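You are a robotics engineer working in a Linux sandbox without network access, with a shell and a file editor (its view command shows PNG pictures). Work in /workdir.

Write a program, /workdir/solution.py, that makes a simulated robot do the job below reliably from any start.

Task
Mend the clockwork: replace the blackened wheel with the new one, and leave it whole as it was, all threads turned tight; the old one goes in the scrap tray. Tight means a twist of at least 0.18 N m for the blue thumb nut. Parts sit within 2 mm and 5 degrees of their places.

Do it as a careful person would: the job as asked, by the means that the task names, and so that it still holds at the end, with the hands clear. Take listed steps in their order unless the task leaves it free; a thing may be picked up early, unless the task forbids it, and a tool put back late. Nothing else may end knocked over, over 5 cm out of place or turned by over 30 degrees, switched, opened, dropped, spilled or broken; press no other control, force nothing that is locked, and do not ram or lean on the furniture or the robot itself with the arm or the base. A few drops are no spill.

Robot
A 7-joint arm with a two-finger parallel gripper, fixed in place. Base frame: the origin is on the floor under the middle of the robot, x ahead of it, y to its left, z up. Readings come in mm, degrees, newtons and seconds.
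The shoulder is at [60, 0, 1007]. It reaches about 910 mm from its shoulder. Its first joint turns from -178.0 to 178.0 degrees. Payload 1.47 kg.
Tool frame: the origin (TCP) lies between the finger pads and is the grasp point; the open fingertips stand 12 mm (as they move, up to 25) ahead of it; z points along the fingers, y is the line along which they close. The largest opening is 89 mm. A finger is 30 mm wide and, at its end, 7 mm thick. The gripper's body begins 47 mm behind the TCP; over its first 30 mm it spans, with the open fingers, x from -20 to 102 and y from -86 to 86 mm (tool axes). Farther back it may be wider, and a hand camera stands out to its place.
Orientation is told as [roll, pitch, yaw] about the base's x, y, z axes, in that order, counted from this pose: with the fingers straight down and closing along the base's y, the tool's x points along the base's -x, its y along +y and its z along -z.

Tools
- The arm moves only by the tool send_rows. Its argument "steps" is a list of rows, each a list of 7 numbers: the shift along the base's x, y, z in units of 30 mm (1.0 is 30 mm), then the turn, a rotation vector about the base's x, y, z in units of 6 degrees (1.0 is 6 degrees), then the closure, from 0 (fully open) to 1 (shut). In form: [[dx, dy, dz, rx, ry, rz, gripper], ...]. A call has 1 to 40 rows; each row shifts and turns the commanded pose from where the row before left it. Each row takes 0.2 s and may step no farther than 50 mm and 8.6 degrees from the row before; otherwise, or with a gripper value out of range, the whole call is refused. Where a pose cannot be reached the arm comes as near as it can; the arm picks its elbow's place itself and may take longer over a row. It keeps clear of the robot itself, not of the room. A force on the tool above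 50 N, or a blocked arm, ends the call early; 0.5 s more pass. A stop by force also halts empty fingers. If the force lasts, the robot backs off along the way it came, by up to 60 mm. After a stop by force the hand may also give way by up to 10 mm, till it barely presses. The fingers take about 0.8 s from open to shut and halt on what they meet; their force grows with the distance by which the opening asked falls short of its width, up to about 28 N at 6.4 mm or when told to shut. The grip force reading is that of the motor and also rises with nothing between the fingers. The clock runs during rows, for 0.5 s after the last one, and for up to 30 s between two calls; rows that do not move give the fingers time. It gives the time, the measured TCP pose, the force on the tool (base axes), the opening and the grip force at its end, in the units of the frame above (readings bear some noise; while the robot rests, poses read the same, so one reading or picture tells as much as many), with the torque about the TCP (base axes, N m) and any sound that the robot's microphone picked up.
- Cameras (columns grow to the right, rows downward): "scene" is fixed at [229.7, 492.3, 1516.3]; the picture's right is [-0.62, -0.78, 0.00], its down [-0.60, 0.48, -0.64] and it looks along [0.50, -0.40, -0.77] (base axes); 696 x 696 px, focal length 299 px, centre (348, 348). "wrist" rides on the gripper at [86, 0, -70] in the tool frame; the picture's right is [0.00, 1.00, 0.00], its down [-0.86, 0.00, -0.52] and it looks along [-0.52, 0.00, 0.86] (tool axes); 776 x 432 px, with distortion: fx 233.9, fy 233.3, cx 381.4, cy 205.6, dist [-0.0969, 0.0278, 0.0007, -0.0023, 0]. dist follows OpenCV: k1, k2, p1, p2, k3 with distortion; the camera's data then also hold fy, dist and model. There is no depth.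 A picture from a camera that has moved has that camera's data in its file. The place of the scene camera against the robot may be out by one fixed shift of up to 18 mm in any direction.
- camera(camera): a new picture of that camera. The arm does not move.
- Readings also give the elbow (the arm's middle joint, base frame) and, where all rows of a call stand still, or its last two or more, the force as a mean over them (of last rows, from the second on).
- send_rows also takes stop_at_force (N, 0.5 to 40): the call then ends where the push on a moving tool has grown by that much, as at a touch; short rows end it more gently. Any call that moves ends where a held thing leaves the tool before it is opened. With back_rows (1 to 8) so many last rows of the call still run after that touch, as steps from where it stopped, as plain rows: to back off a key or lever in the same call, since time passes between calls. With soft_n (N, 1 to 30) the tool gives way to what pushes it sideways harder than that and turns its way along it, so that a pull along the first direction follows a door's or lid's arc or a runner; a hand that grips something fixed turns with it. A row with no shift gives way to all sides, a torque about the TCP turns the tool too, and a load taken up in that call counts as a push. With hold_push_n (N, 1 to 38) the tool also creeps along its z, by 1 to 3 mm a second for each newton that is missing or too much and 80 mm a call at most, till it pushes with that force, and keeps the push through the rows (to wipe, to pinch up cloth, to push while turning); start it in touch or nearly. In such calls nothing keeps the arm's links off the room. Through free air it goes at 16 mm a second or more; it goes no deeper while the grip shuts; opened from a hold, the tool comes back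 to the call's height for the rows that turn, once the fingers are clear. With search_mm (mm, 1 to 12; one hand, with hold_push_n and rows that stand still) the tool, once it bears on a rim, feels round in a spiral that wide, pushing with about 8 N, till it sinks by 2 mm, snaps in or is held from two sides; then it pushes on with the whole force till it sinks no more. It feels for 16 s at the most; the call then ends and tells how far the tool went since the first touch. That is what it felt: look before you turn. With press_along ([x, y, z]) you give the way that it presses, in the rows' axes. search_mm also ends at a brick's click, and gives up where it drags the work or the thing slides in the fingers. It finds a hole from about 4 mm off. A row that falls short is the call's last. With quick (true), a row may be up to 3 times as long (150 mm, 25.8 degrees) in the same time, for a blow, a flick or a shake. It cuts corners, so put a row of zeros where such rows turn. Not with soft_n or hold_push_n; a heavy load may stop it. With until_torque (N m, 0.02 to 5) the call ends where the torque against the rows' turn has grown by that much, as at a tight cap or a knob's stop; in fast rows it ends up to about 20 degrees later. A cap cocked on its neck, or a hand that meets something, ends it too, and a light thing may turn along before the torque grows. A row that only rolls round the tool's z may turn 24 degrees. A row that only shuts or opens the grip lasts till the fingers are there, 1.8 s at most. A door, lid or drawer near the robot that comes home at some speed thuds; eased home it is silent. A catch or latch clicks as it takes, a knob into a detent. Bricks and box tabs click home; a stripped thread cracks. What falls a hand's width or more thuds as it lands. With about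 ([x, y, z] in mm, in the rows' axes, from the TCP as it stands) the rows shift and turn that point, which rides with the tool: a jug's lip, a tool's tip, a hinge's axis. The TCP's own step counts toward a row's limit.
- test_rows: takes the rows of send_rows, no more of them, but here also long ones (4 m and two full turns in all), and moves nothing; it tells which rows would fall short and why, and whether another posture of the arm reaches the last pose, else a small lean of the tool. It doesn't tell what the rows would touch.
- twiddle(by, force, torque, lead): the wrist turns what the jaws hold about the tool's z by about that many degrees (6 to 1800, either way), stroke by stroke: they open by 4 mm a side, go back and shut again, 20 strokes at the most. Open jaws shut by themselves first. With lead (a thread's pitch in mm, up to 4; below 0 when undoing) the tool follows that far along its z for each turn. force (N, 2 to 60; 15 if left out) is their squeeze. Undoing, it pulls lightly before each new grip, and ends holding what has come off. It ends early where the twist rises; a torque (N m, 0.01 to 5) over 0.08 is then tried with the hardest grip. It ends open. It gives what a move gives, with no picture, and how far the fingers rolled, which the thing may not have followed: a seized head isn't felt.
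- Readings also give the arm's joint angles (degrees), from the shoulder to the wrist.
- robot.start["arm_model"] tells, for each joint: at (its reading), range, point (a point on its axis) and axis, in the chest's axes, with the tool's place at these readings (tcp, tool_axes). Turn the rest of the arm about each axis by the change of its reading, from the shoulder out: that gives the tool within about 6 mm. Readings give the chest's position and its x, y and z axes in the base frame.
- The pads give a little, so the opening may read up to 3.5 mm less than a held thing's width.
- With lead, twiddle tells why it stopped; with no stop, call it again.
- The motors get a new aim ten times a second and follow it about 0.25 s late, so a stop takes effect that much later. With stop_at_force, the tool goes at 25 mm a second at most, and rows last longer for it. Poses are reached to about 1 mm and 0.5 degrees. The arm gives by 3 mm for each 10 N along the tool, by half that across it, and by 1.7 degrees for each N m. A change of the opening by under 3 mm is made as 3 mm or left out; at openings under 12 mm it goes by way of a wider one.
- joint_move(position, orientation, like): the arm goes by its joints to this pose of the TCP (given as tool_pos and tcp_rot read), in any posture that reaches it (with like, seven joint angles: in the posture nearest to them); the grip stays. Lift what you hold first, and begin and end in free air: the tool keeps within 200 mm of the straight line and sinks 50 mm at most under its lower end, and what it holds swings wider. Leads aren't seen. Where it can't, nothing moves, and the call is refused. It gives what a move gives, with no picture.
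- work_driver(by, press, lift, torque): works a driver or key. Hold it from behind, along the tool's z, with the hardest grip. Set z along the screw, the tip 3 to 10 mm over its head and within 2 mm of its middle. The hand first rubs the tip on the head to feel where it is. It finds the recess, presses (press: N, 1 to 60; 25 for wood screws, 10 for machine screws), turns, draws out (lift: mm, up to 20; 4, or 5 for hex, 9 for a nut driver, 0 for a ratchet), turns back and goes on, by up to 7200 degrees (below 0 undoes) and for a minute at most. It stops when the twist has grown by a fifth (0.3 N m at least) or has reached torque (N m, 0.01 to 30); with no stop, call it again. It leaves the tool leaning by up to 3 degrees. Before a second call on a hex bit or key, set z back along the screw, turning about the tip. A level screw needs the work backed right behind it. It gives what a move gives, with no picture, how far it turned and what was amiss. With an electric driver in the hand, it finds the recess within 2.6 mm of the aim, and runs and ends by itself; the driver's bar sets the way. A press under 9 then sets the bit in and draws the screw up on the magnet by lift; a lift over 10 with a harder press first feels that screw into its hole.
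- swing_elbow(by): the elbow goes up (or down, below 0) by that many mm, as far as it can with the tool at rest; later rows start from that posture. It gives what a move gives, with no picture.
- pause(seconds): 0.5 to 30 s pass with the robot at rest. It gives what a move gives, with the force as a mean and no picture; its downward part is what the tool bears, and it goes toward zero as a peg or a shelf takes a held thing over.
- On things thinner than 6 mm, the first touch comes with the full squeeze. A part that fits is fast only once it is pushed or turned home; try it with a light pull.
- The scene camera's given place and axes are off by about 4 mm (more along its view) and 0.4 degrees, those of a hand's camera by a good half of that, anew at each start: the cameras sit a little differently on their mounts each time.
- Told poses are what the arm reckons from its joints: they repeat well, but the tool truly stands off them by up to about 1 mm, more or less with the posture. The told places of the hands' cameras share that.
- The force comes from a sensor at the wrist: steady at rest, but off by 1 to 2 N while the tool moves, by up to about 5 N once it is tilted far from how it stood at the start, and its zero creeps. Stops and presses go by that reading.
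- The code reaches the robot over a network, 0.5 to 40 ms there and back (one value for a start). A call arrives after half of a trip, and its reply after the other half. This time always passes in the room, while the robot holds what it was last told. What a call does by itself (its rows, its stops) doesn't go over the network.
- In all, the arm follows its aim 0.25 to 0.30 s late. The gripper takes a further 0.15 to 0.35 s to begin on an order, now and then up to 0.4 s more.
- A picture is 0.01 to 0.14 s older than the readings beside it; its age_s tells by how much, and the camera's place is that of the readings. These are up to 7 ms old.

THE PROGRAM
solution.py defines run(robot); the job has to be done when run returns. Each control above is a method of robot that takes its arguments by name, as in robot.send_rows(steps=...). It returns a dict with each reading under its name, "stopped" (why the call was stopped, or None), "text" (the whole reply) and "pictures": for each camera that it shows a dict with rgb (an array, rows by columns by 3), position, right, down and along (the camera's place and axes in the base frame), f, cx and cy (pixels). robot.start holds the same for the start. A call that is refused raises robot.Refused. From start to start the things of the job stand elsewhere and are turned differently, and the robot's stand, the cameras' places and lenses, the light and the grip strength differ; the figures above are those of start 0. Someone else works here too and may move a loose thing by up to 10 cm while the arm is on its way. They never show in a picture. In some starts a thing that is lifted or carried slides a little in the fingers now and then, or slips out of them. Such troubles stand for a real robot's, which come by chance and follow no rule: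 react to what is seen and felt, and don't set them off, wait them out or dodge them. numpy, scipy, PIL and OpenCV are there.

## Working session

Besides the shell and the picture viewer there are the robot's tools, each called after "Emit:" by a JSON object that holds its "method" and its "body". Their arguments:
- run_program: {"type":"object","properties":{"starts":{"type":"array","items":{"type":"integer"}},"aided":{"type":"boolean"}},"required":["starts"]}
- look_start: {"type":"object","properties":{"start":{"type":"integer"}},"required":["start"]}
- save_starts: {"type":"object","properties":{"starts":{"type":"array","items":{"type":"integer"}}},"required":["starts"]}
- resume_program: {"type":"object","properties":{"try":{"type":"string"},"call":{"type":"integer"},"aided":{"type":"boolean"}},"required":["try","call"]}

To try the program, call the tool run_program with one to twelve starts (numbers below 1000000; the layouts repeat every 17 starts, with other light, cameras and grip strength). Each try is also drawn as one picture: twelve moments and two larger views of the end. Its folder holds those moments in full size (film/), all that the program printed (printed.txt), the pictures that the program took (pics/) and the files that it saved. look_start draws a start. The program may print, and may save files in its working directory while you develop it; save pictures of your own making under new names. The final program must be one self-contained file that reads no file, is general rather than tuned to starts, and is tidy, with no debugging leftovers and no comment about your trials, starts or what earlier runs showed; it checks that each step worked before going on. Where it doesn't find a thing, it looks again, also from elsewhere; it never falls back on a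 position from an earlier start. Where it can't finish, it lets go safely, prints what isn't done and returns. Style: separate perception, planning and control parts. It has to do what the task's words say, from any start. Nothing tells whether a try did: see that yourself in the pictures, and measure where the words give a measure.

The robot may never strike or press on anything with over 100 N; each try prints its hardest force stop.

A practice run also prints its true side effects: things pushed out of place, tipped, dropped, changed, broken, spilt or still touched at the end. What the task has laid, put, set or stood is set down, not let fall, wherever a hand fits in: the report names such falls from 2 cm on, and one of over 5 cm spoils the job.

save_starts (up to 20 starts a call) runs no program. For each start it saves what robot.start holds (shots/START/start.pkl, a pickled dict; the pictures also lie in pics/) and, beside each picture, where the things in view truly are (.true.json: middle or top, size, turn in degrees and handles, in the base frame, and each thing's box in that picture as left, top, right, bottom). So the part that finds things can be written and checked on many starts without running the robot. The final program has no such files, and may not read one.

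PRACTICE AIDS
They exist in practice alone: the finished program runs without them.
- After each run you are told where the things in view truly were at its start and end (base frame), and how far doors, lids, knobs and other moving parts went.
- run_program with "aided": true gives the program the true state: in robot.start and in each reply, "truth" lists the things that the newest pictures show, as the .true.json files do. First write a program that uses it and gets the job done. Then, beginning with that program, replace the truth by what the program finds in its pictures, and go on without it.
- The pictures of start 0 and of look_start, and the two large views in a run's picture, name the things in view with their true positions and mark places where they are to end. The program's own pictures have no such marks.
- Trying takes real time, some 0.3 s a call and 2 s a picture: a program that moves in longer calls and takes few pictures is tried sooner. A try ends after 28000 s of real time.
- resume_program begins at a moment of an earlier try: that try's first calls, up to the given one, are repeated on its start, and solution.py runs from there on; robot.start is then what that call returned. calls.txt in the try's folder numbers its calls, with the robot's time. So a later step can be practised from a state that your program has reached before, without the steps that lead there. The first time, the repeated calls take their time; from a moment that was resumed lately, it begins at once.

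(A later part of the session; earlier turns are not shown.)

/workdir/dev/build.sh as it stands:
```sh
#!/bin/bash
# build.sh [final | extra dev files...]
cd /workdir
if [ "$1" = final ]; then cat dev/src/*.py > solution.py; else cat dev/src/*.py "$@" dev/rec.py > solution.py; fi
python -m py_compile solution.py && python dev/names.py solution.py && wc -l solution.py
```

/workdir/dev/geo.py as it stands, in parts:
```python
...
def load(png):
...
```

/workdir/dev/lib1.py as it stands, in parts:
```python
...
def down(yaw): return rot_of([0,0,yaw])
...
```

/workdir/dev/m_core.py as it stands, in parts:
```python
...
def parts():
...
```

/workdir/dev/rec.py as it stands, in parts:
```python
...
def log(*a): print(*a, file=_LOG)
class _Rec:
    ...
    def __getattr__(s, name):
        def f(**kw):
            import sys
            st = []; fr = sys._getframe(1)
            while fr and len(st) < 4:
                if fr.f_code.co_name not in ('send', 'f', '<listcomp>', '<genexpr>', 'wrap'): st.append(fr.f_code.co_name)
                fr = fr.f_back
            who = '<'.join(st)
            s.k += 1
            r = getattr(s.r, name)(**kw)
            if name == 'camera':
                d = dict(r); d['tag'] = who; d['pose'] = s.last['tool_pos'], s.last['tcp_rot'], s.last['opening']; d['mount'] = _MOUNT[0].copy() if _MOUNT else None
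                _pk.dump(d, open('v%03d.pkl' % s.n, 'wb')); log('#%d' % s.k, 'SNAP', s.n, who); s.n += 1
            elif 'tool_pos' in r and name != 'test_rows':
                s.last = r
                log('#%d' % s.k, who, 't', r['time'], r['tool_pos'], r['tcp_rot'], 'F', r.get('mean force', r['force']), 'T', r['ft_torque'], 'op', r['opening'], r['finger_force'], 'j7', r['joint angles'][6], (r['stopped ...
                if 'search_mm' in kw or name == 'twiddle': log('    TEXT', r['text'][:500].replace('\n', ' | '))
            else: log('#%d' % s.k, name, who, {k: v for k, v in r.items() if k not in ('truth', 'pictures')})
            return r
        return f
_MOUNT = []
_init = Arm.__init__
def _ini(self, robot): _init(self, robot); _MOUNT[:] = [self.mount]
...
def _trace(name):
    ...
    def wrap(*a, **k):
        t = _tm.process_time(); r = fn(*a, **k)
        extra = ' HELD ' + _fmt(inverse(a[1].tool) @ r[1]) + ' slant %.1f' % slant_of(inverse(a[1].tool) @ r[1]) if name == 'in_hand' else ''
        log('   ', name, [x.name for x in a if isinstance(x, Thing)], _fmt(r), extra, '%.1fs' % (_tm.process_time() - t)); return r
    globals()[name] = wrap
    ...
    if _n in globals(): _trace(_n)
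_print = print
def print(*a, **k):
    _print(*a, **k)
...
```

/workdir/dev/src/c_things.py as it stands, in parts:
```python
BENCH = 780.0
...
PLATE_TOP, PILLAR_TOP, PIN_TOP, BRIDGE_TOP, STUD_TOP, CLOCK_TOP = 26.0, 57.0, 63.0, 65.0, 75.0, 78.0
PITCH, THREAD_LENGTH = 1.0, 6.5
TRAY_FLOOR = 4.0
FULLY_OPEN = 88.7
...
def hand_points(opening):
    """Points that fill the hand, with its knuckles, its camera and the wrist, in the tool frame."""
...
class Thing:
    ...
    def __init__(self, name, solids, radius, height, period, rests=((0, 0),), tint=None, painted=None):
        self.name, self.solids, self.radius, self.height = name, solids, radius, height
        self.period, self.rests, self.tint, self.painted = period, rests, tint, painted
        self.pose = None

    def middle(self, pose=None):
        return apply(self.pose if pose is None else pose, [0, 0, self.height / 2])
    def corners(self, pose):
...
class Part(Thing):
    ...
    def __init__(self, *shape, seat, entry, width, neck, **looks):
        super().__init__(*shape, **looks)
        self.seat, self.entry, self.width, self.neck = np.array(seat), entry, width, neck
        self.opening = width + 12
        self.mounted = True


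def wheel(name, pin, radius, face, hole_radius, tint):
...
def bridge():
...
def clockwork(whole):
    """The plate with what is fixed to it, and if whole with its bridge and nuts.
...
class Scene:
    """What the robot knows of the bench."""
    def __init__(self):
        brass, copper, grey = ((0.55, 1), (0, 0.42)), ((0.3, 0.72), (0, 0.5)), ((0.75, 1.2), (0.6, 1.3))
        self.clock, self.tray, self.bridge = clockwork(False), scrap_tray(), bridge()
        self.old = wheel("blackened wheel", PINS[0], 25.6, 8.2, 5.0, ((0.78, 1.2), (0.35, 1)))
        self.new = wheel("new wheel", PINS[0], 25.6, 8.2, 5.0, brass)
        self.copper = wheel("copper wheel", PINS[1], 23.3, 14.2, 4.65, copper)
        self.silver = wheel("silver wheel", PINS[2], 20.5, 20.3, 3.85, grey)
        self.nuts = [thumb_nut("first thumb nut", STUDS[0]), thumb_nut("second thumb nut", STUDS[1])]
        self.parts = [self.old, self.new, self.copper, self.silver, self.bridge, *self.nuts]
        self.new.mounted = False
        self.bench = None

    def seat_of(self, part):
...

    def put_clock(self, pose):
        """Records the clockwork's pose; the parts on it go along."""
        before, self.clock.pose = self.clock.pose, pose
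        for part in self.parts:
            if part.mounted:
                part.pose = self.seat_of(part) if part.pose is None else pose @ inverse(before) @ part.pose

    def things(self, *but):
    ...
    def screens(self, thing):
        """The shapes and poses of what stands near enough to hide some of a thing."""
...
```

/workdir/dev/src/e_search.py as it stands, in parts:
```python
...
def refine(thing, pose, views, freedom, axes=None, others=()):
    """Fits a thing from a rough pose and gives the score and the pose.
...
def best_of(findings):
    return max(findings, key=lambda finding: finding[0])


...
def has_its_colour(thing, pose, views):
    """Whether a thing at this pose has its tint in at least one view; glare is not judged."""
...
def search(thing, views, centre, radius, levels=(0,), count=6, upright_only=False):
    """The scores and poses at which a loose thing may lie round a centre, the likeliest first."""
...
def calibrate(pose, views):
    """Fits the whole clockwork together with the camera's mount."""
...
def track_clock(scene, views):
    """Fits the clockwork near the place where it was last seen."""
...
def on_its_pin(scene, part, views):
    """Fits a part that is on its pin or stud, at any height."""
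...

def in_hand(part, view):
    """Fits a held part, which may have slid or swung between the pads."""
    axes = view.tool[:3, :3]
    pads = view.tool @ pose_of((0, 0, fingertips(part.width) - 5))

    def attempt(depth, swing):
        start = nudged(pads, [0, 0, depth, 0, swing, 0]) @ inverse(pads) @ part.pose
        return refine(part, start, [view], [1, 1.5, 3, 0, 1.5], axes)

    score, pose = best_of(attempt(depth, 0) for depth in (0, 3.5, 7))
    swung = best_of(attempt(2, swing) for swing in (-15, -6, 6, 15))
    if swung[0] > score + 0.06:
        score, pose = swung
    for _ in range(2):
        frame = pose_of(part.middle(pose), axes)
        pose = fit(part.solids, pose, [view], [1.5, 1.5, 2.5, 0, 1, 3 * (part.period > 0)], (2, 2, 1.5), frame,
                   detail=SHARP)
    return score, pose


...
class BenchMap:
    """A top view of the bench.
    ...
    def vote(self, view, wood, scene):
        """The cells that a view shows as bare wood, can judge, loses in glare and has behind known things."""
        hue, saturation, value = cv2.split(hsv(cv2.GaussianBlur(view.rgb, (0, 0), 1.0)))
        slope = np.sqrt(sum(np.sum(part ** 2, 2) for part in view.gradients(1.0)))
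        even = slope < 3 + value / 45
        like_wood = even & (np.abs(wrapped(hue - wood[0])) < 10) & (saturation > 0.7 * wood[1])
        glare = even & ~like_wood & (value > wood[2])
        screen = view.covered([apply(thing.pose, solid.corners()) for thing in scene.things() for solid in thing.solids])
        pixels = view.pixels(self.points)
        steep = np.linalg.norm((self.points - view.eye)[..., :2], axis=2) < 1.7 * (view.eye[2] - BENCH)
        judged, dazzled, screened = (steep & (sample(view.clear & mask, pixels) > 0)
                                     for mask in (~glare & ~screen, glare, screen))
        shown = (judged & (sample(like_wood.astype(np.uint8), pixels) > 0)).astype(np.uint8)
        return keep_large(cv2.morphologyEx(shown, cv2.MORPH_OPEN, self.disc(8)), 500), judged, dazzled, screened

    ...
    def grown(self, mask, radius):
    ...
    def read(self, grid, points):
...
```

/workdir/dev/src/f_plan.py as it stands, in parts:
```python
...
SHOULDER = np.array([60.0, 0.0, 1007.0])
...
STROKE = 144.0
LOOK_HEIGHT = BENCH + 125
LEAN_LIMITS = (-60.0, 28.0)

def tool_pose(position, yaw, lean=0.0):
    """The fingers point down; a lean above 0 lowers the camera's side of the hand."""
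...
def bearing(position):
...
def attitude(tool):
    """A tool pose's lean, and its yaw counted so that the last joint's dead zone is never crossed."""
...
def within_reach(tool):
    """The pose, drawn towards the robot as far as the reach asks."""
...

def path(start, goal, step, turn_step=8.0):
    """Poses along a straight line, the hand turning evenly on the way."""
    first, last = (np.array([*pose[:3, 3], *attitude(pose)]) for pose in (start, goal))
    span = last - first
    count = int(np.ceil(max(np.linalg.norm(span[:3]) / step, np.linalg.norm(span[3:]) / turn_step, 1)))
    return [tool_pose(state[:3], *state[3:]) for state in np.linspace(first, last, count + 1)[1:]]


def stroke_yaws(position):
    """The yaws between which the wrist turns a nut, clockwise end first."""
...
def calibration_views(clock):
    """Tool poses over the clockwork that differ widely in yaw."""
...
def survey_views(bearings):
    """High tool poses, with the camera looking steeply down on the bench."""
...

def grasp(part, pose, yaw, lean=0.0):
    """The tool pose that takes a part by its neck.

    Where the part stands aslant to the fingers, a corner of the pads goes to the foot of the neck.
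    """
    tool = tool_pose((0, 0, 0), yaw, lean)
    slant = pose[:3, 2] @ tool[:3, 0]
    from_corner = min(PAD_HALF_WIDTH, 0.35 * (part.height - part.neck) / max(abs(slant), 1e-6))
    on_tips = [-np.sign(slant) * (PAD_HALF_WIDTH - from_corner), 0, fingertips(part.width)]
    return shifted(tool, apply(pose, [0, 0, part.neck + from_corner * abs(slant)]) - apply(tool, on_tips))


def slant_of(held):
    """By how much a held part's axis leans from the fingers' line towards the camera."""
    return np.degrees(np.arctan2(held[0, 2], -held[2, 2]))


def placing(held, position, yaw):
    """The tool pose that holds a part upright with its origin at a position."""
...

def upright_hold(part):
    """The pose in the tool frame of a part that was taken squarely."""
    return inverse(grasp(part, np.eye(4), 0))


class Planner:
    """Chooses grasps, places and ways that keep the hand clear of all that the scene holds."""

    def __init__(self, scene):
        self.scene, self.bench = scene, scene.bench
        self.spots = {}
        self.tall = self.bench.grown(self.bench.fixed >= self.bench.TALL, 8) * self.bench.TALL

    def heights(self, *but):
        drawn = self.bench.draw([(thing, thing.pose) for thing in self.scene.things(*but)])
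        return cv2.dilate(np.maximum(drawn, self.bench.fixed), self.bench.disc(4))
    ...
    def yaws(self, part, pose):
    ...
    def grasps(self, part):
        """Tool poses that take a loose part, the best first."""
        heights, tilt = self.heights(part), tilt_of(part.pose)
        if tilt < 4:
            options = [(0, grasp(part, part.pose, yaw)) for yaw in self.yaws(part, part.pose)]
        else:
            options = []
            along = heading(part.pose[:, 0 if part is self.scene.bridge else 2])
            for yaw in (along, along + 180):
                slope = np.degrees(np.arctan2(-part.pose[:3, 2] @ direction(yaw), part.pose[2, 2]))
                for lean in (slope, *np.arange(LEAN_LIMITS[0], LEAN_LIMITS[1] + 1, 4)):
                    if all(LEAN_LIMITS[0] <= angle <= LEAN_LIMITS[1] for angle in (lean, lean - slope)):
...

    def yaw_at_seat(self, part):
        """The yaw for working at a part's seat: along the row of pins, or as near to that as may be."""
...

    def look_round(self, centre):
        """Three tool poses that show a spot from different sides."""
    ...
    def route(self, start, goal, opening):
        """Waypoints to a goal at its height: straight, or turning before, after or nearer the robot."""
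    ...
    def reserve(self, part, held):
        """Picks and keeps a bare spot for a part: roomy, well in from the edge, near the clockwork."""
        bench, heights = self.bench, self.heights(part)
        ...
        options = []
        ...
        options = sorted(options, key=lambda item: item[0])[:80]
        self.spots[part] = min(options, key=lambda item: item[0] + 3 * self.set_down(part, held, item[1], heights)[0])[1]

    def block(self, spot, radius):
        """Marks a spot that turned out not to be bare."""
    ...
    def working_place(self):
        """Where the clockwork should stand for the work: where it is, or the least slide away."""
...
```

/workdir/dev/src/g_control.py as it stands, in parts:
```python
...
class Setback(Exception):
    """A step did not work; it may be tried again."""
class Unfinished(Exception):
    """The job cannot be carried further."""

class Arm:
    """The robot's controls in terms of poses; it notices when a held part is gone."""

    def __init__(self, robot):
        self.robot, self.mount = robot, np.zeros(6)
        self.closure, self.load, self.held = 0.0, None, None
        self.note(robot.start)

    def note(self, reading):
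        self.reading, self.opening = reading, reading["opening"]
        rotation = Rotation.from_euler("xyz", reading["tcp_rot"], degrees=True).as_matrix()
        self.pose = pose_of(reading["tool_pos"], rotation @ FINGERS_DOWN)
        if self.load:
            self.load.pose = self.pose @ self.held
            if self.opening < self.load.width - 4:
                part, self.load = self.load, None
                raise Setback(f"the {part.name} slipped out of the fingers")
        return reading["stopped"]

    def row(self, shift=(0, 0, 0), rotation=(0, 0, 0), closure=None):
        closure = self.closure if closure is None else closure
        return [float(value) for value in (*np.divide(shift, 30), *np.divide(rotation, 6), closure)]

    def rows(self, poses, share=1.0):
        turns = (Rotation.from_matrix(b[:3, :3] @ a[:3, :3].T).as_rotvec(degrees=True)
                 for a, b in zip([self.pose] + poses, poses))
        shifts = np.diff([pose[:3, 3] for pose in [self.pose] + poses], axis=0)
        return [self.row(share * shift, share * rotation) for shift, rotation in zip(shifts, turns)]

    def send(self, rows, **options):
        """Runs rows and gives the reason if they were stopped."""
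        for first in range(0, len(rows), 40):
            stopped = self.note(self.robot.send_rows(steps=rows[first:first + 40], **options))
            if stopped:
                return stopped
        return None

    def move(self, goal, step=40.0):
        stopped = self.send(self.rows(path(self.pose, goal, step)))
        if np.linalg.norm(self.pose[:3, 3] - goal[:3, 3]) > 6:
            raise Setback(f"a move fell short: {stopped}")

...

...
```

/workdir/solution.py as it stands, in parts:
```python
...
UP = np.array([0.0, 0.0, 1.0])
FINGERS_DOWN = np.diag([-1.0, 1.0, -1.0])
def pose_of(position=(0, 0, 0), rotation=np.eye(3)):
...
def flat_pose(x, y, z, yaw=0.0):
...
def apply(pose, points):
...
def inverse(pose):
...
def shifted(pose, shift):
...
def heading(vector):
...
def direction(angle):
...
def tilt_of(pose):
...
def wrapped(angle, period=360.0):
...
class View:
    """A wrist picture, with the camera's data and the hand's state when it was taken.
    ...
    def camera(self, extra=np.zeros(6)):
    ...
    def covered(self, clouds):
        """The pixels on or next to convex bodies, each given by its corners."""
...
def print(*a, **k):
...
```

```bash
cd /workdir
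python - <<'EOF'
import re
def sub(f,a,b):
    s=open(f).read(); assert a in s,(f,a); open(f,'w').write(s.replace(a,b))
c='dev/src/c_things.py'
sub(c,"        self.pose = None\n\n    def middle","        self.pose, self.doubtful = None, True\n\n    def middle")
sub(c,"        self.mounted = True\n","        self.mounted, self.doubtful = True, False\n")
sub(c,"self.new.mounted = False\n        self.bench = None","self.new.mounted, self.new.doubtful = False, True")
sub(c,"    def put_clock(","""    def rise_of(self, part):
        return part.pose[2, 3] - self.seat_of(part)[2, 3]

    def is_seated(self, part, rest=0.0):
        return part.mounted and not part.doubtful and self.rise_of(part) < rest + 1.5

    def is_in_tray(self, part):
        middle = apply(inverse(self.tray.pose), part.middle())
        return bool(np.all(np.abs(middle) < self.tray.solids[0].high + [-12, -12, 6]))

    def put_clock(""")
p='dev/src/f_plan.py'
sub(p,"def path(start, goal, step, turn_step=8.0)","def path(start, goal, step, turn_step=7.5)")
sub(p,"LOOK_HEIGHT = BENCH + 125\n","SAFE_HEIGHT = BENCH + CLOCK_TOP + 12\nLOOK_HEIGHT = BENCH + 125\nSWEEPS = ((8, 28, 48), (-4, 18, 38), (-52, -32, -12), (58, 78, 98))\n")
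sub(p,"def grasp(part, pose","""def surveyed_area(bearings):
    \"\"\"The centre and the radius of what a survey shows well.\"\"\"
    return SHOULDER + 560 * direction(np.mean(bearings)), 400


def grasp(part, pose""")
sub(p,"def slant_of(held):","""def poised(part, tool):
    \"\"\"The pose from which a grasp is begun, with the fingertips a little over the part.\"\"\"
    lowest = apply(tool, hand_points(round(part.opening)))[:, 2].min()
    return shifted(tool, (part.corners(part.pose)[:, 2].max() + 10 - lowest) * UP)


def slant_of(held):""")
sub(p,"def upright_hold(part):","""def is_square(held):
    \"\"\"Whether a part is held well enough to be fitted.\"\"\"
    return abs(slant_of(held)) < 6 and abs(held[0, 3]) < 5


def upright_hold(part):""")
sub(p,"""    def __init__(self, scene):
        self.scene, self.bench = scene, scene.bench
        self.spots = {}
        self.tall = self.bench.grown(self.bench.fixed >= self.bench.TALL, 8) * self.bench.TALL
""","""    def __init__(self, scene):
        self.scene, self.spots = scene, {}
        self.bench = self.tall = None

    def take_map(self, bench):
        self.bench, self.tall = bench, bench.grown(bench.fixed >= bench.TALL, 8) * bench.TALL
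""")
sub(p,"""            options = [(0, grasp(part, part.pose, yaw)) for yaw in self.yaws(part, part.pose)]
""","""            options = [(3 * bool(lean) + 0.3 * abs(lean), grasp(part, part.pose, yaw, lean))
                       for yaw in self.yaws(part, part.pose) for lean in (0, -12, 12, -24, 24)]
""")
sub(p,"    def yaw_at_seat(","""    def regrasp(self, part, tool):
        \"\"\"A grasp like the given one, for the part as it was last seen.\"\"\"
        yaw, lean = attitude(tool)
        if part is self.scene.bridge:
            yaw += wrapped(heading(part.pose[:, 0]) - yaw, 180)
        return grasp(part, part.pose, yaw, lean)

    def yaw_at_seat(""")
sub(p,'"""Picks and keeps a bare spot','"""Picks, keeps and gives a bare spot')
sub(p,"""        self.spots[part] = min(options, key=lambda item: item[0] + 3 * self.set_down(part, held, item[1], heights)[0])[1]
""","""        _, spot = min(options, key=lambda item: item[0] + 3 * self.set_down(part, held, item[1], heights)[0])
        self.spots[part] = spot
        return spot
""")
g='dev/src/g_control.py'
s=open(g).read()
s=s[:s.index("class Arm:")]+'''class Arm:
    """The robot's controls in terms of poses; it notices when a held part is gone."""

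    def __init__(self, robot):
        self.robot, self.mount = robot, np.zeros(6)
        self.closure, self.load, self.held = 0.0, None, None
        self.note(robot.start)

    def note(self, reading):
        self.opening, self.twist, stopped = reading["opening"], reading["ft_torque"][2], reading.get("stopped")
        rotation = Rotation.from_euler("xyz", reading["tcp_rot"], degrees=True).as_matrix()
        self.pose = pose_of(reading["tool_pos"], rotation @ FINGERS_DOWN)
        if self.load:
            self.load.pose = self.pose @ self.held
            if self.opening < self.load.width - 4 or "left the tool" in (stopped or ""):
                part, self.load = self.load, None
                raise Setback(f"the {part.name} slipped out of the fingers")
        return stopped

    def call(self, control, **arguments):
        """Runs a control and gives the reason if it was stopped."""
        try:
            return self.note(control(**arguments))
        except self.robot.Refused as refusal:
            raise Setback(f"a move was refused: {refusal}") from refusal

    def row(self, shift=(0, 0, 0), rotation=(0, 0, 0)):
        return [float(value) for value in (*np.divide(shift, 30), *np.divide(rotation, 6), self.closure)]

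    def rows(self, poses, share=1.0):
        turns = (Rotation.from_matrix(b[:3, :3] @ a[:3, :3].T).as_rotvec(degrees=True)
                 for a, b in zip([self.pose] + poses, poses))
        shifts = np.diff([pose[:3, 3] for pose in [self.pose] + poses], axis=0)
        return [self.row(share * shift, share * rotation) for shift, rotation in zip(shifts, turns)]

    def send(self, rows, **options):
        for first in range(0, len(rows), 40):
            stopped = self.call(self.robot.send_rows, steps=rows[first:first + 40], **options)
            if stopped:
                return stopped
        return None

    def move(self, goal, step=40.0):
        stopped = self.send(self.rows(path(self.pose, goal, step)))
        if np.linalg.norm(self.pose[:3, 3] - goal[:3, 3]) > 8:
            raise Setback(f"a move fell short ({stopped or 'out of reach'})")

    def feel(self, goal, force, step=1.5):
        """Moves gently until the push has grown by a force; tells whether it did."""
        return bool(self.send(self.rows(path(self.pose, goal, step, step)), stop_at_force=force))

    def feel_for_hole(self):
        self.send([self.row()] * 10, hold_push_n=8, search_mm=3)

    def settle(self, goal, tolerance=0.4):
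        """Takes out what a move has left of the way to a goal."""
        for _ in range(5):
            miss = inverse(goal) @ self.pose
            askew = np.degrees(Rotation.from_matrix(miss[:3, :3]).magnitude())
            if max(np.hypot(*miss[:2, 3]), abs(miss[2, 3]) / 2, askew) < tolerance:
                break
            self.send(self.rows(path(self.pose, goal, 10), 0.8))

    def roll(self, angle, rise=0.0, step=24.0, **options):
        """Turns the hand about the upright; tells whether that was stopped."""
        count = max(1, int(np.ceil(abs(angle) / step)))
        return bool(self.send([self.row(rise / count * UP, angle / count * UP)] * count, **options))

    def jump(self, goal):
        """Goes through free air by the joints, into a posture with the elbow up."""
        ahead, (yaw, _) = bearing(goal[:3, 3]), attitude(goal)
        angles = Rotation.from_matrix(goal[:3, :3] @ FINGERS_DOWN).as_euler("xyz", degrees=True)
        self.call(self.robot.joint_move, position=goal[:3, 3].tolist(), orientation=angles.tolist(),
                  like=[float(ahead), 20, 0, 80, 0, 80, float(ahead - yaw - 180)])

    def can_reach(self, goals):
        poses = [pose for a, b in zip([self.pose] + goals, goals) for pose in path(a, b, 60, 20)]
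        return "would fall short" not in self.robot.test_rows(steps=self.rows(poses)[:40])

    def open(self, width):
        self.closure, self.load = 1 - width / FULLY_OPEN, None
        if abs(self.opening - width) > 2:
            self.send([self.row()])

    def shut(self, part):
        """Shuts the fingers, and checks that they hold something as wide as the part."""
        self.closure = 1.0
        self.send([self.row()])
        if abs(self.opening - part.width) > 2.5:
            self.open(max(part.opening, self.opening + 4))
            raise Setback(f"the fingers missed the {part.name}")

    def hold(self, part, pose):
        """From now on the part, at this pose, rides with the tool."""
        self.load, self.held, part.pose = part, inverse(self.pose) @ pose, pose

    def wait(self, seconds):
        self.call(self.robot.pause, seconds=seconds)

    def look(self):
        picture = self.robot.camera(camera="wrist")["pictures"]["wrist"]
        return View(picture, self.pose, self.opening, self.mount)


class Pilot:
    """Takes the hand from place to place: up, across above the clockwork's height, and gently down."""

    def __init__(self, arm, planner):
        self.arm, self.planner = arm, planner

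    def aloft(self, pose, *other_poses):
        """A pose raised so that the hand and its load clear the clockwork, in any of these attitudes."""
        points = hand_points(round(self.arm.opening))
        if self.arm.load:
            points = np.concatenate([points, self.arm.load.corners(self.arm.held)])
        level = SAFE_HEIGHT - min((points @ other[2, :3]).min() for other in (pose, *other_poses))
        return within_reach(shifted(pose, max(level - pose[2, 3], 0) * UP))

    def rise(self, *next_poses):
        goal = self.aloft(self.arm.pose, *next_poses)
        if goal[2, 3] > self.arm.pose[2, 3] + 3 and self.arm.feel(goal, 12, 5):
            raise Setback("the hand is caught on something")

    def travel(self, goal):
        self.rise(goal)
        for stop in self.planner.route(self.arm.pose, self.aloft(goal, self.arm.pose), self.arm.opening):
            self.arm.move(stop)

    def approach(self, goal):
        self.travel(goal)
        if self.arm.feel(goal, 6, 5):
            raise Setback("something is in the hand's way")

    def can_take(self, tool):
        return self.arm.can_reach([self.aloft(self.arm.pose, tool), self.aloft(tool, self.arm.pose), tool])

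    def open(self, width):
        """Changes the opening of the empty hand, clear of everything."""
        self.rise()
        self.arm.open(width)

    def grip(self, part, tool):
        """Comes straight down round a part and shuts the fingers."""
        arm = self.arm
        arm.settle(shifted(tool, (arm.pose[2, 3] - tool[2, 3]) * UP), 0.9)
        if arm.feel(tool, 4, 4) and arm.pose[2, 3] > tool[2, 3] + 2:
            raise Setback(f"the fingers met something on their way to the {part.name}")
        arm.settle(tool)
        arm.shut(part)
        arm.hold(part, arm.pose @ inverse(tool) @ part.pose)


'''
open(g,'w').write(s)
EOF
cat > dev/src/h_job.py <<'EOF'
# ======================================================================================
# The job
# ======================================================================================

LIKELY, SURE = 0.27, 0.38
TIGHT, FIRM, SNUG = 0.18, 0.26, 0.08
TRIES = 6


class Lookout:
    """Takes the camera to where it can answer a question, and keeps the scene up to date."""

    def __init__(self, scene, planner, pilot):
        self.scene, self.planner, self.pilot, self.arm = scene, planner, pilot, pilot.arm

    def views_from(self, tools):
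        if not self.arm.load:
            self.pilot.open(FULLY_OPEN)
        views = []
        for tool in tools:
            self.pilot.travel(tool)
            views.append(self.arm.look())
        return views

    def survey(self):
        """Finds the clockwork, calibrates the camera on it, maps the bench and finds the rest."""
        scene, arm, views = self.scene, self.arm, []
        for bearings in SWEEPS:
            tools = survey_views(bearings)
            arm.jump(tools[0])
            for tool in tools:
                arm.move(tool)
                views.append(arm.look())
            area = surveyed_area(bearings)
            score, pose = best_of(search(clockwork(True), views[-3:], *area, count=3))
            if score > SURE:
                break
        else:
            raise Unfinished("the clockwork cannot be found")
        scene.put_clock(pose)
        self.planner.take_map(BenchMap(views, scene))
        close = self.views_from(calibration_views(scene.clock))
        score, pose = calibrate(pose, close)
        if score < SURE:
            arm.mount[:] = 0
            raise Setback("the clockwork is not where it was seen from afar")
        scene.put_clock(pose)
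        for thing in (scene.tray, scene.new):
            score, pose = best_of(self.candidates(thing, views[-3:], *area, (0,)))
            thing.pose = pose if score > LIKELY else None
        self.find(scene.new)
        if scene.tray.pose is None:
            self.find(scene.tray)
        self.planner.take_map(BenchMap(views, scene))

    def candidates(self, thing, views, centre, radius, levels):
        """Where a thing may lie, leaving out the places of other parts."""
        rivals = [other.middle() for other in self.scene.things(thing, self.scene.clock, self.scene.tray)]
        found = search(thing, views, centre, radius, levels if isinstance(thing, Part) else (0,))
        return [(score, pose) for score, pose in found if not isinstance(thing, Part)
                or all(np.linalg.norm(thing.middle(pose) - rival) > 10 for rival in rivals)]

    def find(self, thing):
        """Looks for a thing where it was last seen, and then over the whole bench."""
        if thing.pose is not None and self.look_near(thing, thing.middle()):
            return
        for bearings in SWEEPS:
            views = self.views_from(survey_views(bearings))
            for _, pose in self.candidates(thing, views, *surveyed_area(bearings), (0,))[:3]:
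                if self.look_near(thing, thing.middle(pose)):
                    return
        raise Unfinished(f"the {thing.name} cannot be found")

    def look_near(self, thing, centre):
        """Looks round a place from three sides; tells whether the thing is there."""
        scene, is_part = self.scene, isinstance(thing, Part)
        for _ in range(3):
            views, levels, on_pin = self.views_from(self.planner.look_round(centre)), (0, 9), (0, None)
            if is_part and np.linalg.norm((centre - scene.clock.middle())[:2]) < 200:
                levels += (PLATE_TOP, PLATE_TOP + 12)
                if self.follow_clock(views):
                    on_pin = on_its_pin(scene, thing, views)
            score, pose = best_of(self.candidates(thing, views, centre, 130, levels))
            mounted = on_pin[0] > max(LIKELY, score - 0.1) and has_its_colour(thing, on_pin[1], views)
            score, pose = on_pin if mounted else (score, pose)
            if score < LIKELY:
                return False
            offset, centre = thing.middle(pose) - centre, thing.middle(pose)
            if np.linalg.norm(offset[:2]) < 35:
                break
        if score < SURE and not mounted:
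            return False
        if thing is scene.clock:
            scene.put_clock(pose)
        else:
            thing.pose, thing.mounted, thing.doubtful = pose, mounted, False
        return True

    def follow_clock(self, views):
        """Updates the clockwork's pose from close views; tells whether they show it."""
        score, pose = track_clock(self.scene, views)
        if score > 0.45:
            self.scene.put_clock(pose)
        return score > 0.45

    def check_clock(self):
        """Gives a view that shows the clockwork where it is thought to be."""
        view = self.arm.look()
        if not self.follow_clock([view]):
            self.find(self.scene.clock)
            raise Setback("the clockwork has moved")
        return view

    def check(self, thing):
        """Looks from where the hand is, to see that a thing is where it is thought to be."""
        if thing.mounted:
            view = self.check_clock()
            score, pose = on_its_pin(self.scene, thing, [view])
        else:
            view = self.arm.look()
            score, pose = confirm(self.scene, thing, view)
        thing.doubtful = score < LIKELY or not has_its_colour(thing, pose, [view])
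        if not thing.doubtful:
            thing.pose = pose
        return not thing.doubtful

    def check_load(self, view):
        """Sees how the held part sits between the fingers."""
        score, pose = in_hand(self.arm.load, view)
        if score > 0.2:
            self.arm.hold(self.arm.load, pose)


class Job:
    """The steps of the repair. Each one starts from whatever state it finds, so it can be tried again."""

    def __init__(self, robot):
        self.scene, self.arm = Scene(), Arm(robot)
        self.planner = Planner(self.scene)
        self.pilot = Pilot(self.arm, self.planner)
        self.lookout = Lookout(self.scene, self.planner, self.pilot)
        self.home = None

    def steps(self):
        """What is to be done, as (words, action, the part that it handles)."""
        scene = self.scene
        yield "find the things", self.lookout.survey, None
        yield "make room for the work", self.make_room, None
        for part in (*scene.nuts, scene.bridge, scene.silver, scene.copper):
            yield f"take off the {part.name}", self.park, part
        yield "put the blackened wheel in the scrap tray", self.scrap, scene.old
        for part in (scene.new, scene.copper, scene.silver, scene.bridge, *scene.nuts):
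            yield f"fit the {part.name}", self.install, part
        yield "leave the clockwork in its place", self.put_back, None
        yield "see that the blackened wheel lies in the scrap tray", self.check_scrap, scene.old

    def persist(self, action, part):
        for _ in range(TRIES):
            try:
                if part and part.doubtful:
                    self.arm.wait(1)
                    self.lookout.find(part)
                return action(part) if part else action()
            except Setback as setback:
                print(f"Setback: {setback}.")
                if part and self.arm.load is not part:
                    part.doubtful = True
        raise Unfinished("too many setbacks")

    def make_room(self):
        """Slides the clockwork to where both nuts can be turned, and keeps a spot for the long bridge."""
        goal = self.planner.working_place()
        if goal is not self.scene.clock.pose:
            self.home = self.scene.clock.pose if self.home is None else self.home
            self.slide_clock(goal)
        self.planner.reserve(self.scene.bridge, upright_hold(self.scene.bridge))

    def put_back(self):
        if self.home is not None:
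            self.slide_clock(self.home)

    def slide_clock(self, goal):
        """Slides the whole clockwork over the bench by its bridge."""
        arm, scene = self.arm, self.scene
        self.grip_on_pin(scene.bridge)
        arm.load, grip = None, inverse(scene.clock.pose) @ arm.pose
        tool = goal @ grip
        arm.feel(shifted(tool, (arm.pose[2, 3] - tool[2, 3]) * UP), 30, 4)
        arm.open(scene.bridge.opening)
        scene.put_clock(arm.pose @ inverse(grip))
        self.pilot.rise()
        self.lookout.check_clock()
        if np.linalg.norm(scene.clock.pose[:2, 3] - goal[:2, 3]) > 8:
            raise Setback("the clockwork did not slide all the way")

    def grip_on_pin(self, part):
        yaw = self.planner.yaw_at_seat(part)
        self.pilot.open(part.opening)
        tool = grasp(part, part.pose, yaw)
        self.pilot.approach(poised(part, tool))
        if not self.lookout.check(part):
            raise Setback(f"the {part.name} is not in its place")
        self.pilot.grip(part, self.planner.regrasp(part, tool))

    def fetch(self, part):
        """Gets a part into the hand, off the clockwork or from where it lies."""
        if self.arm.load is part:
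            return
        if not part.mounted:
            self.pick_up(part)
            return
        self.grip_on_pin(part)
        if part in self.scene.nuts:
            self.unscrew(part)
        clear = part.entry - part.seat[2] - self.scene.rise_of(part) + 6
        if self.arm.feel(shifted(self.arm.pose, clear * UP), 12, 4):
            self.arm.open(part.opening)
            raise Setback(f"the {part.name} does not come off")
        part.mounted = False

    def pick_up(self, part):
        self.pilot.open(part.opening)
        tool = next(filter(self.pilot.can_take, self.planner.grasps(part)[:12]), None)
        if tool is None:
            raise Setback(f"the {part.name} lies where the hand cannot take it")
        self.pilot.approach(poised(part, tool))
        if not self.lookout.check(part):
            raise Setback(f"the {part.name} is not where it was")
        self.pilot.grip(part, self.planner.regrasp(part, tool))

    def set_down(self, part, spot):
        """Stands the held part upright on a spot, by touch, and lets go."""
        arm = self.arm
        yaw, _ = attitude(self.planner.set_down(part, arm.held, spot, self.planner.heights(part))[1])
        self.pilot.approach(placing(arm.held, spot[:3, 3] + 30 * UP, yaw))
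        self.lookout.check_load(arm.look())
        if part is self.scene.old and not self.lookout.check(self.scene.tray):
            raise Setback("the scrap tray is not where it was")
        arm.feel(placing(arm.held, spot[:3, 3] + 12 * UP, yaw), 3, 4)
        touched = self.scene_touch(part, spot, yaw)
        if not touched:
            self.planner.block(spot, 25)
            raise Setback(f"the spot for the {part.name} is not clear")
        arm.open(part.opening + 4)
        part.pose = flat_pose(*part.pose[:2, 3], spot[2, 3], heading(part.pose[:, 0]))
        arm.feel(poised(part, arm.pose), 8, 5)
        if not self.lookout.check(part):
            self.lookout.find(part)

    def scene_touch(self, part, spot, yaw):
        arm = self.arm
        if part.pose[2, 3] > spot[2, 3] + 14 or not arm.feel(placing(arm.held, spot[:3, 3] - 6 * UP, yaw), 2.5):
            return False
        if part.pose[2, 3] > spot[2, 3] + 3:
            self.lookout.check_load(arm.look())
        return part.pose[2, 3] < spot[2, 3] + 3

    def park(self, part):
        self.fetch(part)
        self.set_down(part, self.planner.reserve(part, self.arm.held))
        del self.planner.spots[part]

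    def scrap(self, wheel):
        scene = self.scene
        self.fetch(wheel)
        self.pilot.travel(tool_pose([*scene.tray.pose[:2, 3], LOOK_HEIGHT], bearing(scene.tray.pose[:3, 3]) - 70))
        if not self.lookout.check(scene.tray):
            self.lookout.find(scene.tray)
        self.set_down(wheel, shifted(scene.tray.pose, TRAY_FLOOR * UP))
        if not scene.is_in_tray(wheel):
            raise Setback("the blackened wheel is not in the scrap tray")

    def check_scrap(self, wheel):
        if self.arm.load is not wheel:
            self.lookout.views_from([])
            self.pilot.travel(self.planner.look_round(wheel.middle())[1])
            for thing in (self.scene.tray, wheel):
                if not self.lookout.check(thing):
                    self.lookout.find(thing)
        if self.arm.load is wheel or not self.scene.is_in_tray(wheel):
            self.scrap(wheel)

    def install(self, part):
        """Puts a part in its place, turns it tight if it is a nut, and sees that it sits right down."""
        arm, scene = self.arm, self.scene
        rest = THREAD_LENGTH if part in scene.nuts else 0.0
        if not scene.is_seated(part, rest):
            self.fetch(part)
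            if not is_square(arm.held):
                self.park(part)
                self.fetch(part)
            self.insert(part, rest)
        elif part in scene.nuts:
            self.grip_on_pin(part)
        else:
            return
        if part in scene.nuts:
            self.screw_down(part)
        arm.open(part.opening)
        arm.feel(poised(part, arm.pose), 8, 5)
        if not (self.lookout.check(part) and scene.is_seated(part)):
            raise Setback(f"the {part.name} does not sit right down")

    def insert(self, part, rest):
        """Lowers the held part over its pin or stud until it is `rest` above its seat."""
        arm, scene, entry = self.arm, self.scene, part.entry - part.seat[2]
        yaw = self.planner.yaw_at_seat(part)

        def over_seat(rise):
            seat = scene.seat_of(part)
            along = wrapped(heading(seat[:, 0]) - yaw, 180) if part is scene.bridge else 0.0
            return placing(arm.held, seat[:3, 3] + rise * UP, yaw + along)

        def is_down():
            if scene.rise_of(part) > rest + 1.5:
                self.lookout.check_load(arm.look())
            return scene.rise_of(part) < rest + 1.5

        self.pilot.approach(over_seat(entry + 12))
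        self.lookout.check_load(self.lookout.check_clock())
        if not is_square(arm.held):
            raise Setback(f"the {part.name} has turned in the fingers")
        arm.feel(over_seat(entry + 4), 4, 3)
        arm.settle(over_seat(entry + 4), 0.35)
        arm.feel(over_seat(rest - 3), 3)
        for _ in range(2):
            if is_down():
                break
            arm.feel_for_hole()
            if scene.rise_of(part) > rest + 1.5:
                arm.feel(shifted(arm.pose, (rest - 3 - scene.rise_of(part)) * UP), 5)
        if not is_down():
            raise Setback(f"the {part.name} does not go on")
        part.mounted = True

    def regrip(self, nut, rise, yaw):
        """Lets go of a nut on its stud, winds the wrist to a yaw and takes the nut again."""
        arm = self.arm
        nut.pose = shifted(self.scene.seat_of(nut), rise * UP)
        arm.open(nut.opening)
        arm.roll(yaw - attitude(arm.pose)[0])
        arm.settle(grasp(nut, nut.pose, yaw), 0.9)
        idle_twist = arm.twist
        arm.shut(nut)
        return idle_twist

    def unscrew(self, nut):
        """Undoes a nut stroke by stroke; near the end of its thread, light pulls tell when it is free."""
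        arm, lead = self.arm, PITCH * STROKE / 360
        start, _ = stroke_yaws(nut.pose[:3, 3])
        for rise in np.arange(self.scene.rise_of(nut), 2 * THREAD_LENGTH + 2, lead):
            if rise > THREAD_LENGTH - 1:
                arm.hold(nut, nut.pose)
                low = arm.pose[2, 3]
                arm.feel(shifted(arm.pose, 9 * UP), 5, 3)
                if arm.pose[2, 3] > low + 7:
                    return
            self.regrip(nut, min(rise, THREAD_LENGTH + 2), start)
            arm.roll(STROKE, lead)
        arm.open(nut.opening)
        raise Setback(f"the {nut.name} does not come off its thread")

    def screw_down(self, nut):
        """Runs a nut down stroke by stroke, pressing lightly at first so that the thread takes."""
        arm, lead = self.arm, PITCH * STROKE / 360
        _, start = stroke_yaws(nut.pose[:3, 3])
        arm.load, height = None, self.scene.rise_of(nut)
        arm.send([arm.row(-UP)])
        for stroke in range(1, 25):
            rise = max(height - stroke * lead, 0)
            if arm.roll(-STROKE, -lead, until_torque=SNUG) and self.tighten(nut, rise, start):
                return
            self.regrip(nut, rise, start)
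        arm.open(nut.opening)
        raise Setback(f"the {nut.name} does not get tight")

    def tighten(self, nut, rise, yaw):
        """Turns a nut in small steps until the twist is well over what counts as tight."""
        idle_twist, twists = self.regrip(nut, rise, yaw - 30), []
        while len(twists) < 30 and sum(twist >= FIRM for twist in twists) < 2:
            self.arm.roll(-3, step=1.5)
            twists.append(self.arm.twist - idle_twist)
            if len(twists) >= 8 and max(twists[-8:]) < SNUG:
                return False
        print(f"The {nut.name} took a twist of {max(twists):.2f} N m.")
        return sorted(twists)[-2] > TIGHT + 0.04

    def withdraw(self):
        """Sets down whatever is still held, and takes the hand up and away."""
        arm = self.arm
        for _ in range(TRIES):
            try:
                if arm.load and not arm.load.mounted:
                    self.park(arm.load)
                arm.open(min(arm.opening + 12, FULLY_OPEN))
                if self.planner.bench:
                    self.pilot.travel(survey_views([bearing(arm.pose[:3, 3])])[0])
                return
            except (Setback, Unfinished) as trouble:
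                print(f"Setback: {trouble}.")


def run(robot):
    job = Job(robot)
    steps = list(job.steps())
    try:
        while steps:
            job.persist(*steps[0][1:])
            steps.pop(0)
        print("The clockwork is mended, and the blackened wheel lies in the scrap tray.")
    except Unfinished as reason:
        print(f"Stopped: {reason}. Not done: {'; '.join(words for words, _, _ in steps)}.")
    job.withdraw()
EOF
python - <<'EOF'
def sub(f,a,b):
    s=open(f).read(); assert a in s,(f,a); open(f,'w').write(s.replace(a,b))
e='/workdir/dev/src/e_search.py'
sub(e,"    return max(findings, key=lambda finding: finding[0])","    \"\"\"The (score, pose) with the highest score.\"\"\"\n    return max(findings, key=lambda finding: finding[0], default=(0.0, None))")
sub(e,"def in_hand(part, view):",'''def confirm(scene, thing, view):
    """Fits a loose thing near the place where it was last seen."""
    if not isinstance(thing, Part):
        freedom = [7, 7, 0, 0, 0]
    elif tilt_of(thing.pose) < 4:
        freedom = [3, 3, 0.5, 0.5, 0.5]
    else:
        freedom = [1.5, 1.5, 1.5, 1, 1]
    return refine(thing, thing.pose, [view], freedom, others=scene.screens(thing))


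def in_hand(part, view):''')
c='/workdir/dev/src/c_things.py'
sub(c,"self.pose, self.doubtful = None, True","self.pose, self.mounted, self.doubtful = None, False, False")
sub(c,"self.mounted, self.doubtful = True, False","self.mounted = True")
sub(c,"self.new.mounted, self.new.doubtful = False, True","self.new.mounted = False")
EOF
dev/build.sh final; python dev/names.py solution.py -u
```

```text
1603 solution.py
unused: []
unused methods: []
long lines: [717]
```

```bash
cd /workdir; python - <<'EOF'
def sub(f,a,b):
    s=open(f).read(); assert a in s,(f,a); open(f,'w').write(s.replace(a,b))
h='dev/src/h_job.py'
sub(h,"""        if part is self.scene.old and not self.lookout.check(self.scene.tray):
            raise Setback("the scrap tray is not where it was")
        arm.feel(placing(arm.held, spot[:3, 3] + 12 * UP, yaw), 3, 4)
        touched = self.scene_touch(part, spot, yaw)
        if not touched:
            self.planner.block(spot, 25)
""","""        touched = (arm.feel(placing(arm.held, spot[:3, 3] + 10 * UP, yaw), 3, 4)
                   or arm.feel(placing(arm.held, spot[:3, 3] - 6 * UP, yaw), 2.5))
        if not (touched and self.is_down_to(spot[2, 3] + 2.5)):
            self.planner.block(spot, 25)
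""")
s=open(h).read()
a=s.index("    def scene_touch"); b=s.index("    def park(")
s=s[:a]+'''    def is_down_to(self, height):
        """Whether the held part has come down to a height, if only by sliding in the fingers."""
        if self.arm.load.pose[2, 3] > height:
            self.lookout.check_load(self.arm.look())
        return self.arm.load.pose[2, 3] <= height

'''+s[b:]
a=s.index("        if not self.lookout.check(part):\n            self.lookout.find(part)\n")
s=s.replace("        if not self.lookout.check(part):\n            self.lookout.find(part)\n","        self.lookout.make_sure_of(part)\n")
a=s.index("    def scrap("); b=s.index("    def install(")
s=s[:a]+'''    def scrap(self, wheel):
        """Sets a wheel down in the scrap tray, unless it is seen to lie there."""
        tray = self.scene.tray
        if self.arm.load is not wheel and self.scene.is_in_tray(wheel):
            self.lookout.visit(tray)
            self.lookout.make_sure_of(wheel)
            if self.scene.is_in_tray(wheel):
                return
        self.fetch(wheel)
        self.lookout.visit(tray)
        self.set_down(wheel, shifted(tray.pose, TRAY_FLOOR * UP))
        self.lookout.make_sure_of(tray)
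        if not self.scene.is_in_tray(wheel):
            raise Setback(f"the {wheel.name} is not in the scrap tray")

'''+s[b:]
s=s.replace("self.check_scrap, scene.old","self.scrap, scene.old")
s=s.replace('''    def check_load(self, view):''','''    def make_sure_of(self, thing):
        if not self.check(thing):
            self.find(thing)

    def visit(self, thing):
        self.pilot.travel(self.planner.look_round(thing.middle())[1])
        self.make_sure_of(thing)

    def check_load(self, view):''')
s=s.replace('''        def is_down():
            if scene.rise_of(part) > rest + 1.5:
                self.lookout.check_load(arm.look())
            return scene.rise_of(part) < rest + 1.5

''','')
s=s.replace('''        for _ in range(2):
            if is_down():
                break
            arm.feel_for_hole()
            if scene.rise_of(part) > rest + 1.5:
                arm.feel(shifted(arm.pose, (rest - 3 - scene.rise_of(part)) * UP), 5)
        if not is_down():
            raise Setback(f"the {part.name} does not go on")
        part.mounted = True
''','''        home = scene.seat_of(part)[2, 3] + rest + 1.5
        for _ in range(2):
            if self.is_down_to(home):
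                break
            arm.feel_for_hole()
            if part.pose[2, 3] > home:
                arm.feel(shifted(arm.pose, (home - 4 - part.pose[2, 3]) * UP), 5)
        if not self.is_down_to(home):
            raise Setback(f"the {part.name} does not go on")
        part.mounted = True
''')
a=s.index("        arm.load, height = None"); b=s.index("        arm.open(nut.opening)\n        raise Setback(f\"the {nut.name} does not get tight")
s=s[:a]+'''        height = min(self.scene.rise_of(nut), THREAD_LENGTH)
        for stroke in range(24):
            rise = max(height - stroke * lead, 0)
            self.regrip(nut, rise, start)
            if rise > THREAD_LENGTH - 1:
                arm.send([arm.row(-UP)])
            if arm.roll(-STROKE, -lead, until_torque=SNUG) and self.tighten(nut, rise, start):
                return
'''+s[b:]
s=s.replace("                if self.follow_clock(views):\n","                if self.follow_clock(views) and scene.seat_is_free_for(thing):\n")
open(h,'w').write(s)
sub('dev/src/c_things.py',"    def is_in_tray(","""    def seat_is_free_for(self, part):
        return not any(other.mounted and np.array_equal(other.seat, part.seat)
                       for other in self.parts if other is not part)

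    def is_in_tray(""")
sub('dev/src/g_control.py',"""    def rise(self, *next_poses):
""","""    def rise(self, *next_poses):
        if self.arm.closure == 1 and not self.arm.load:
            self.arm.open(self.arm.opening + 14)
""")
sub('dev/src/e_search.py',"""        screen = view.covered([apply(thing.pose, solid.corners()) for thing in scene.things() for solid in thing.solids])
""","""        screen = view.covered(apply(thing.pose, solid.corners()) for thing in scene.things() for solid in thing.solids)
""")
sub('dev/rec.py',"('send', 'f',","('send', 'call', 'f', 'run', 'persist', '<module>', '_run_code',")
sub('dev/rec.py',"while fr and len(st) < 4:","while fr and len(st) < 3 and fr.f_code.co_name != '_run_code':")
sub('dev/rec.py',"{k: v for k, v in r.items() if k not in ('truth', 'pictures')})","r.get('text', '')[:200])")
sub('dev/rec.py',"if 'search_mm' in kw or name == 'twiddle': log('    TEXT', r['text'][:500].replace('\\n', ' | '))","if 'search_mm' in kw: log('    went', r.get('the tool went since the first touch'))")
sub('dev/rec.py',"(r['stopped'] or '')[:110]","(r['stopped'] or '').replace('stopped in ', '').split(';')[0][:70]")
sub('dev/rec.py',"_print = print\n","""_persist = Job.persist
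def _pers(self, action, part):
    log('STEP', action.__name__, getattr(part, 'name', '')); return _persist(self, action, part)
Job.persist = _pers
_print = print
""")
sub('dev/rec.py',"""        log('   ', name,""","""        T = [x for x in a if isinstance(x, Thing)]
        if T and name != 'search' and _TRUTH:
            key = {'first': 'thumb nut', 'second': 'thumb nut', 'new': 'new wheel', 'scrap': 'scrap tray'}.get(T[0].name.split()[0], T[0].name.split()[0])
            c = [t for t in _TRUTH[0] if key in t['name'] and 'centre' in t]
            if c:
                t = min(c, key=lambda t: np.linalg.norm(T[0].middle(r[1]) - t['centre'])); extra += ' ERR %s tilt %s' % ((T[0].middle(r[1]) - t['centre']).round(1), t['tilt'])
        log('   ', name,""")
sub('dev/rec.py',"_MOUNT = []\n","_MOUNT = []; _TRUTH = []\n")
sub('dev/rec.py',"                d = dict(r);","                _TRUTH[:] = [r['truth']] if 'truth' in r else []\n                d = dict(r);")
EOF
dev/build.sh; python dev/names.py solution.py -u | head -2
```

```text
1668 solution.py
unused: []
unused methods: ['__getattr__']
```

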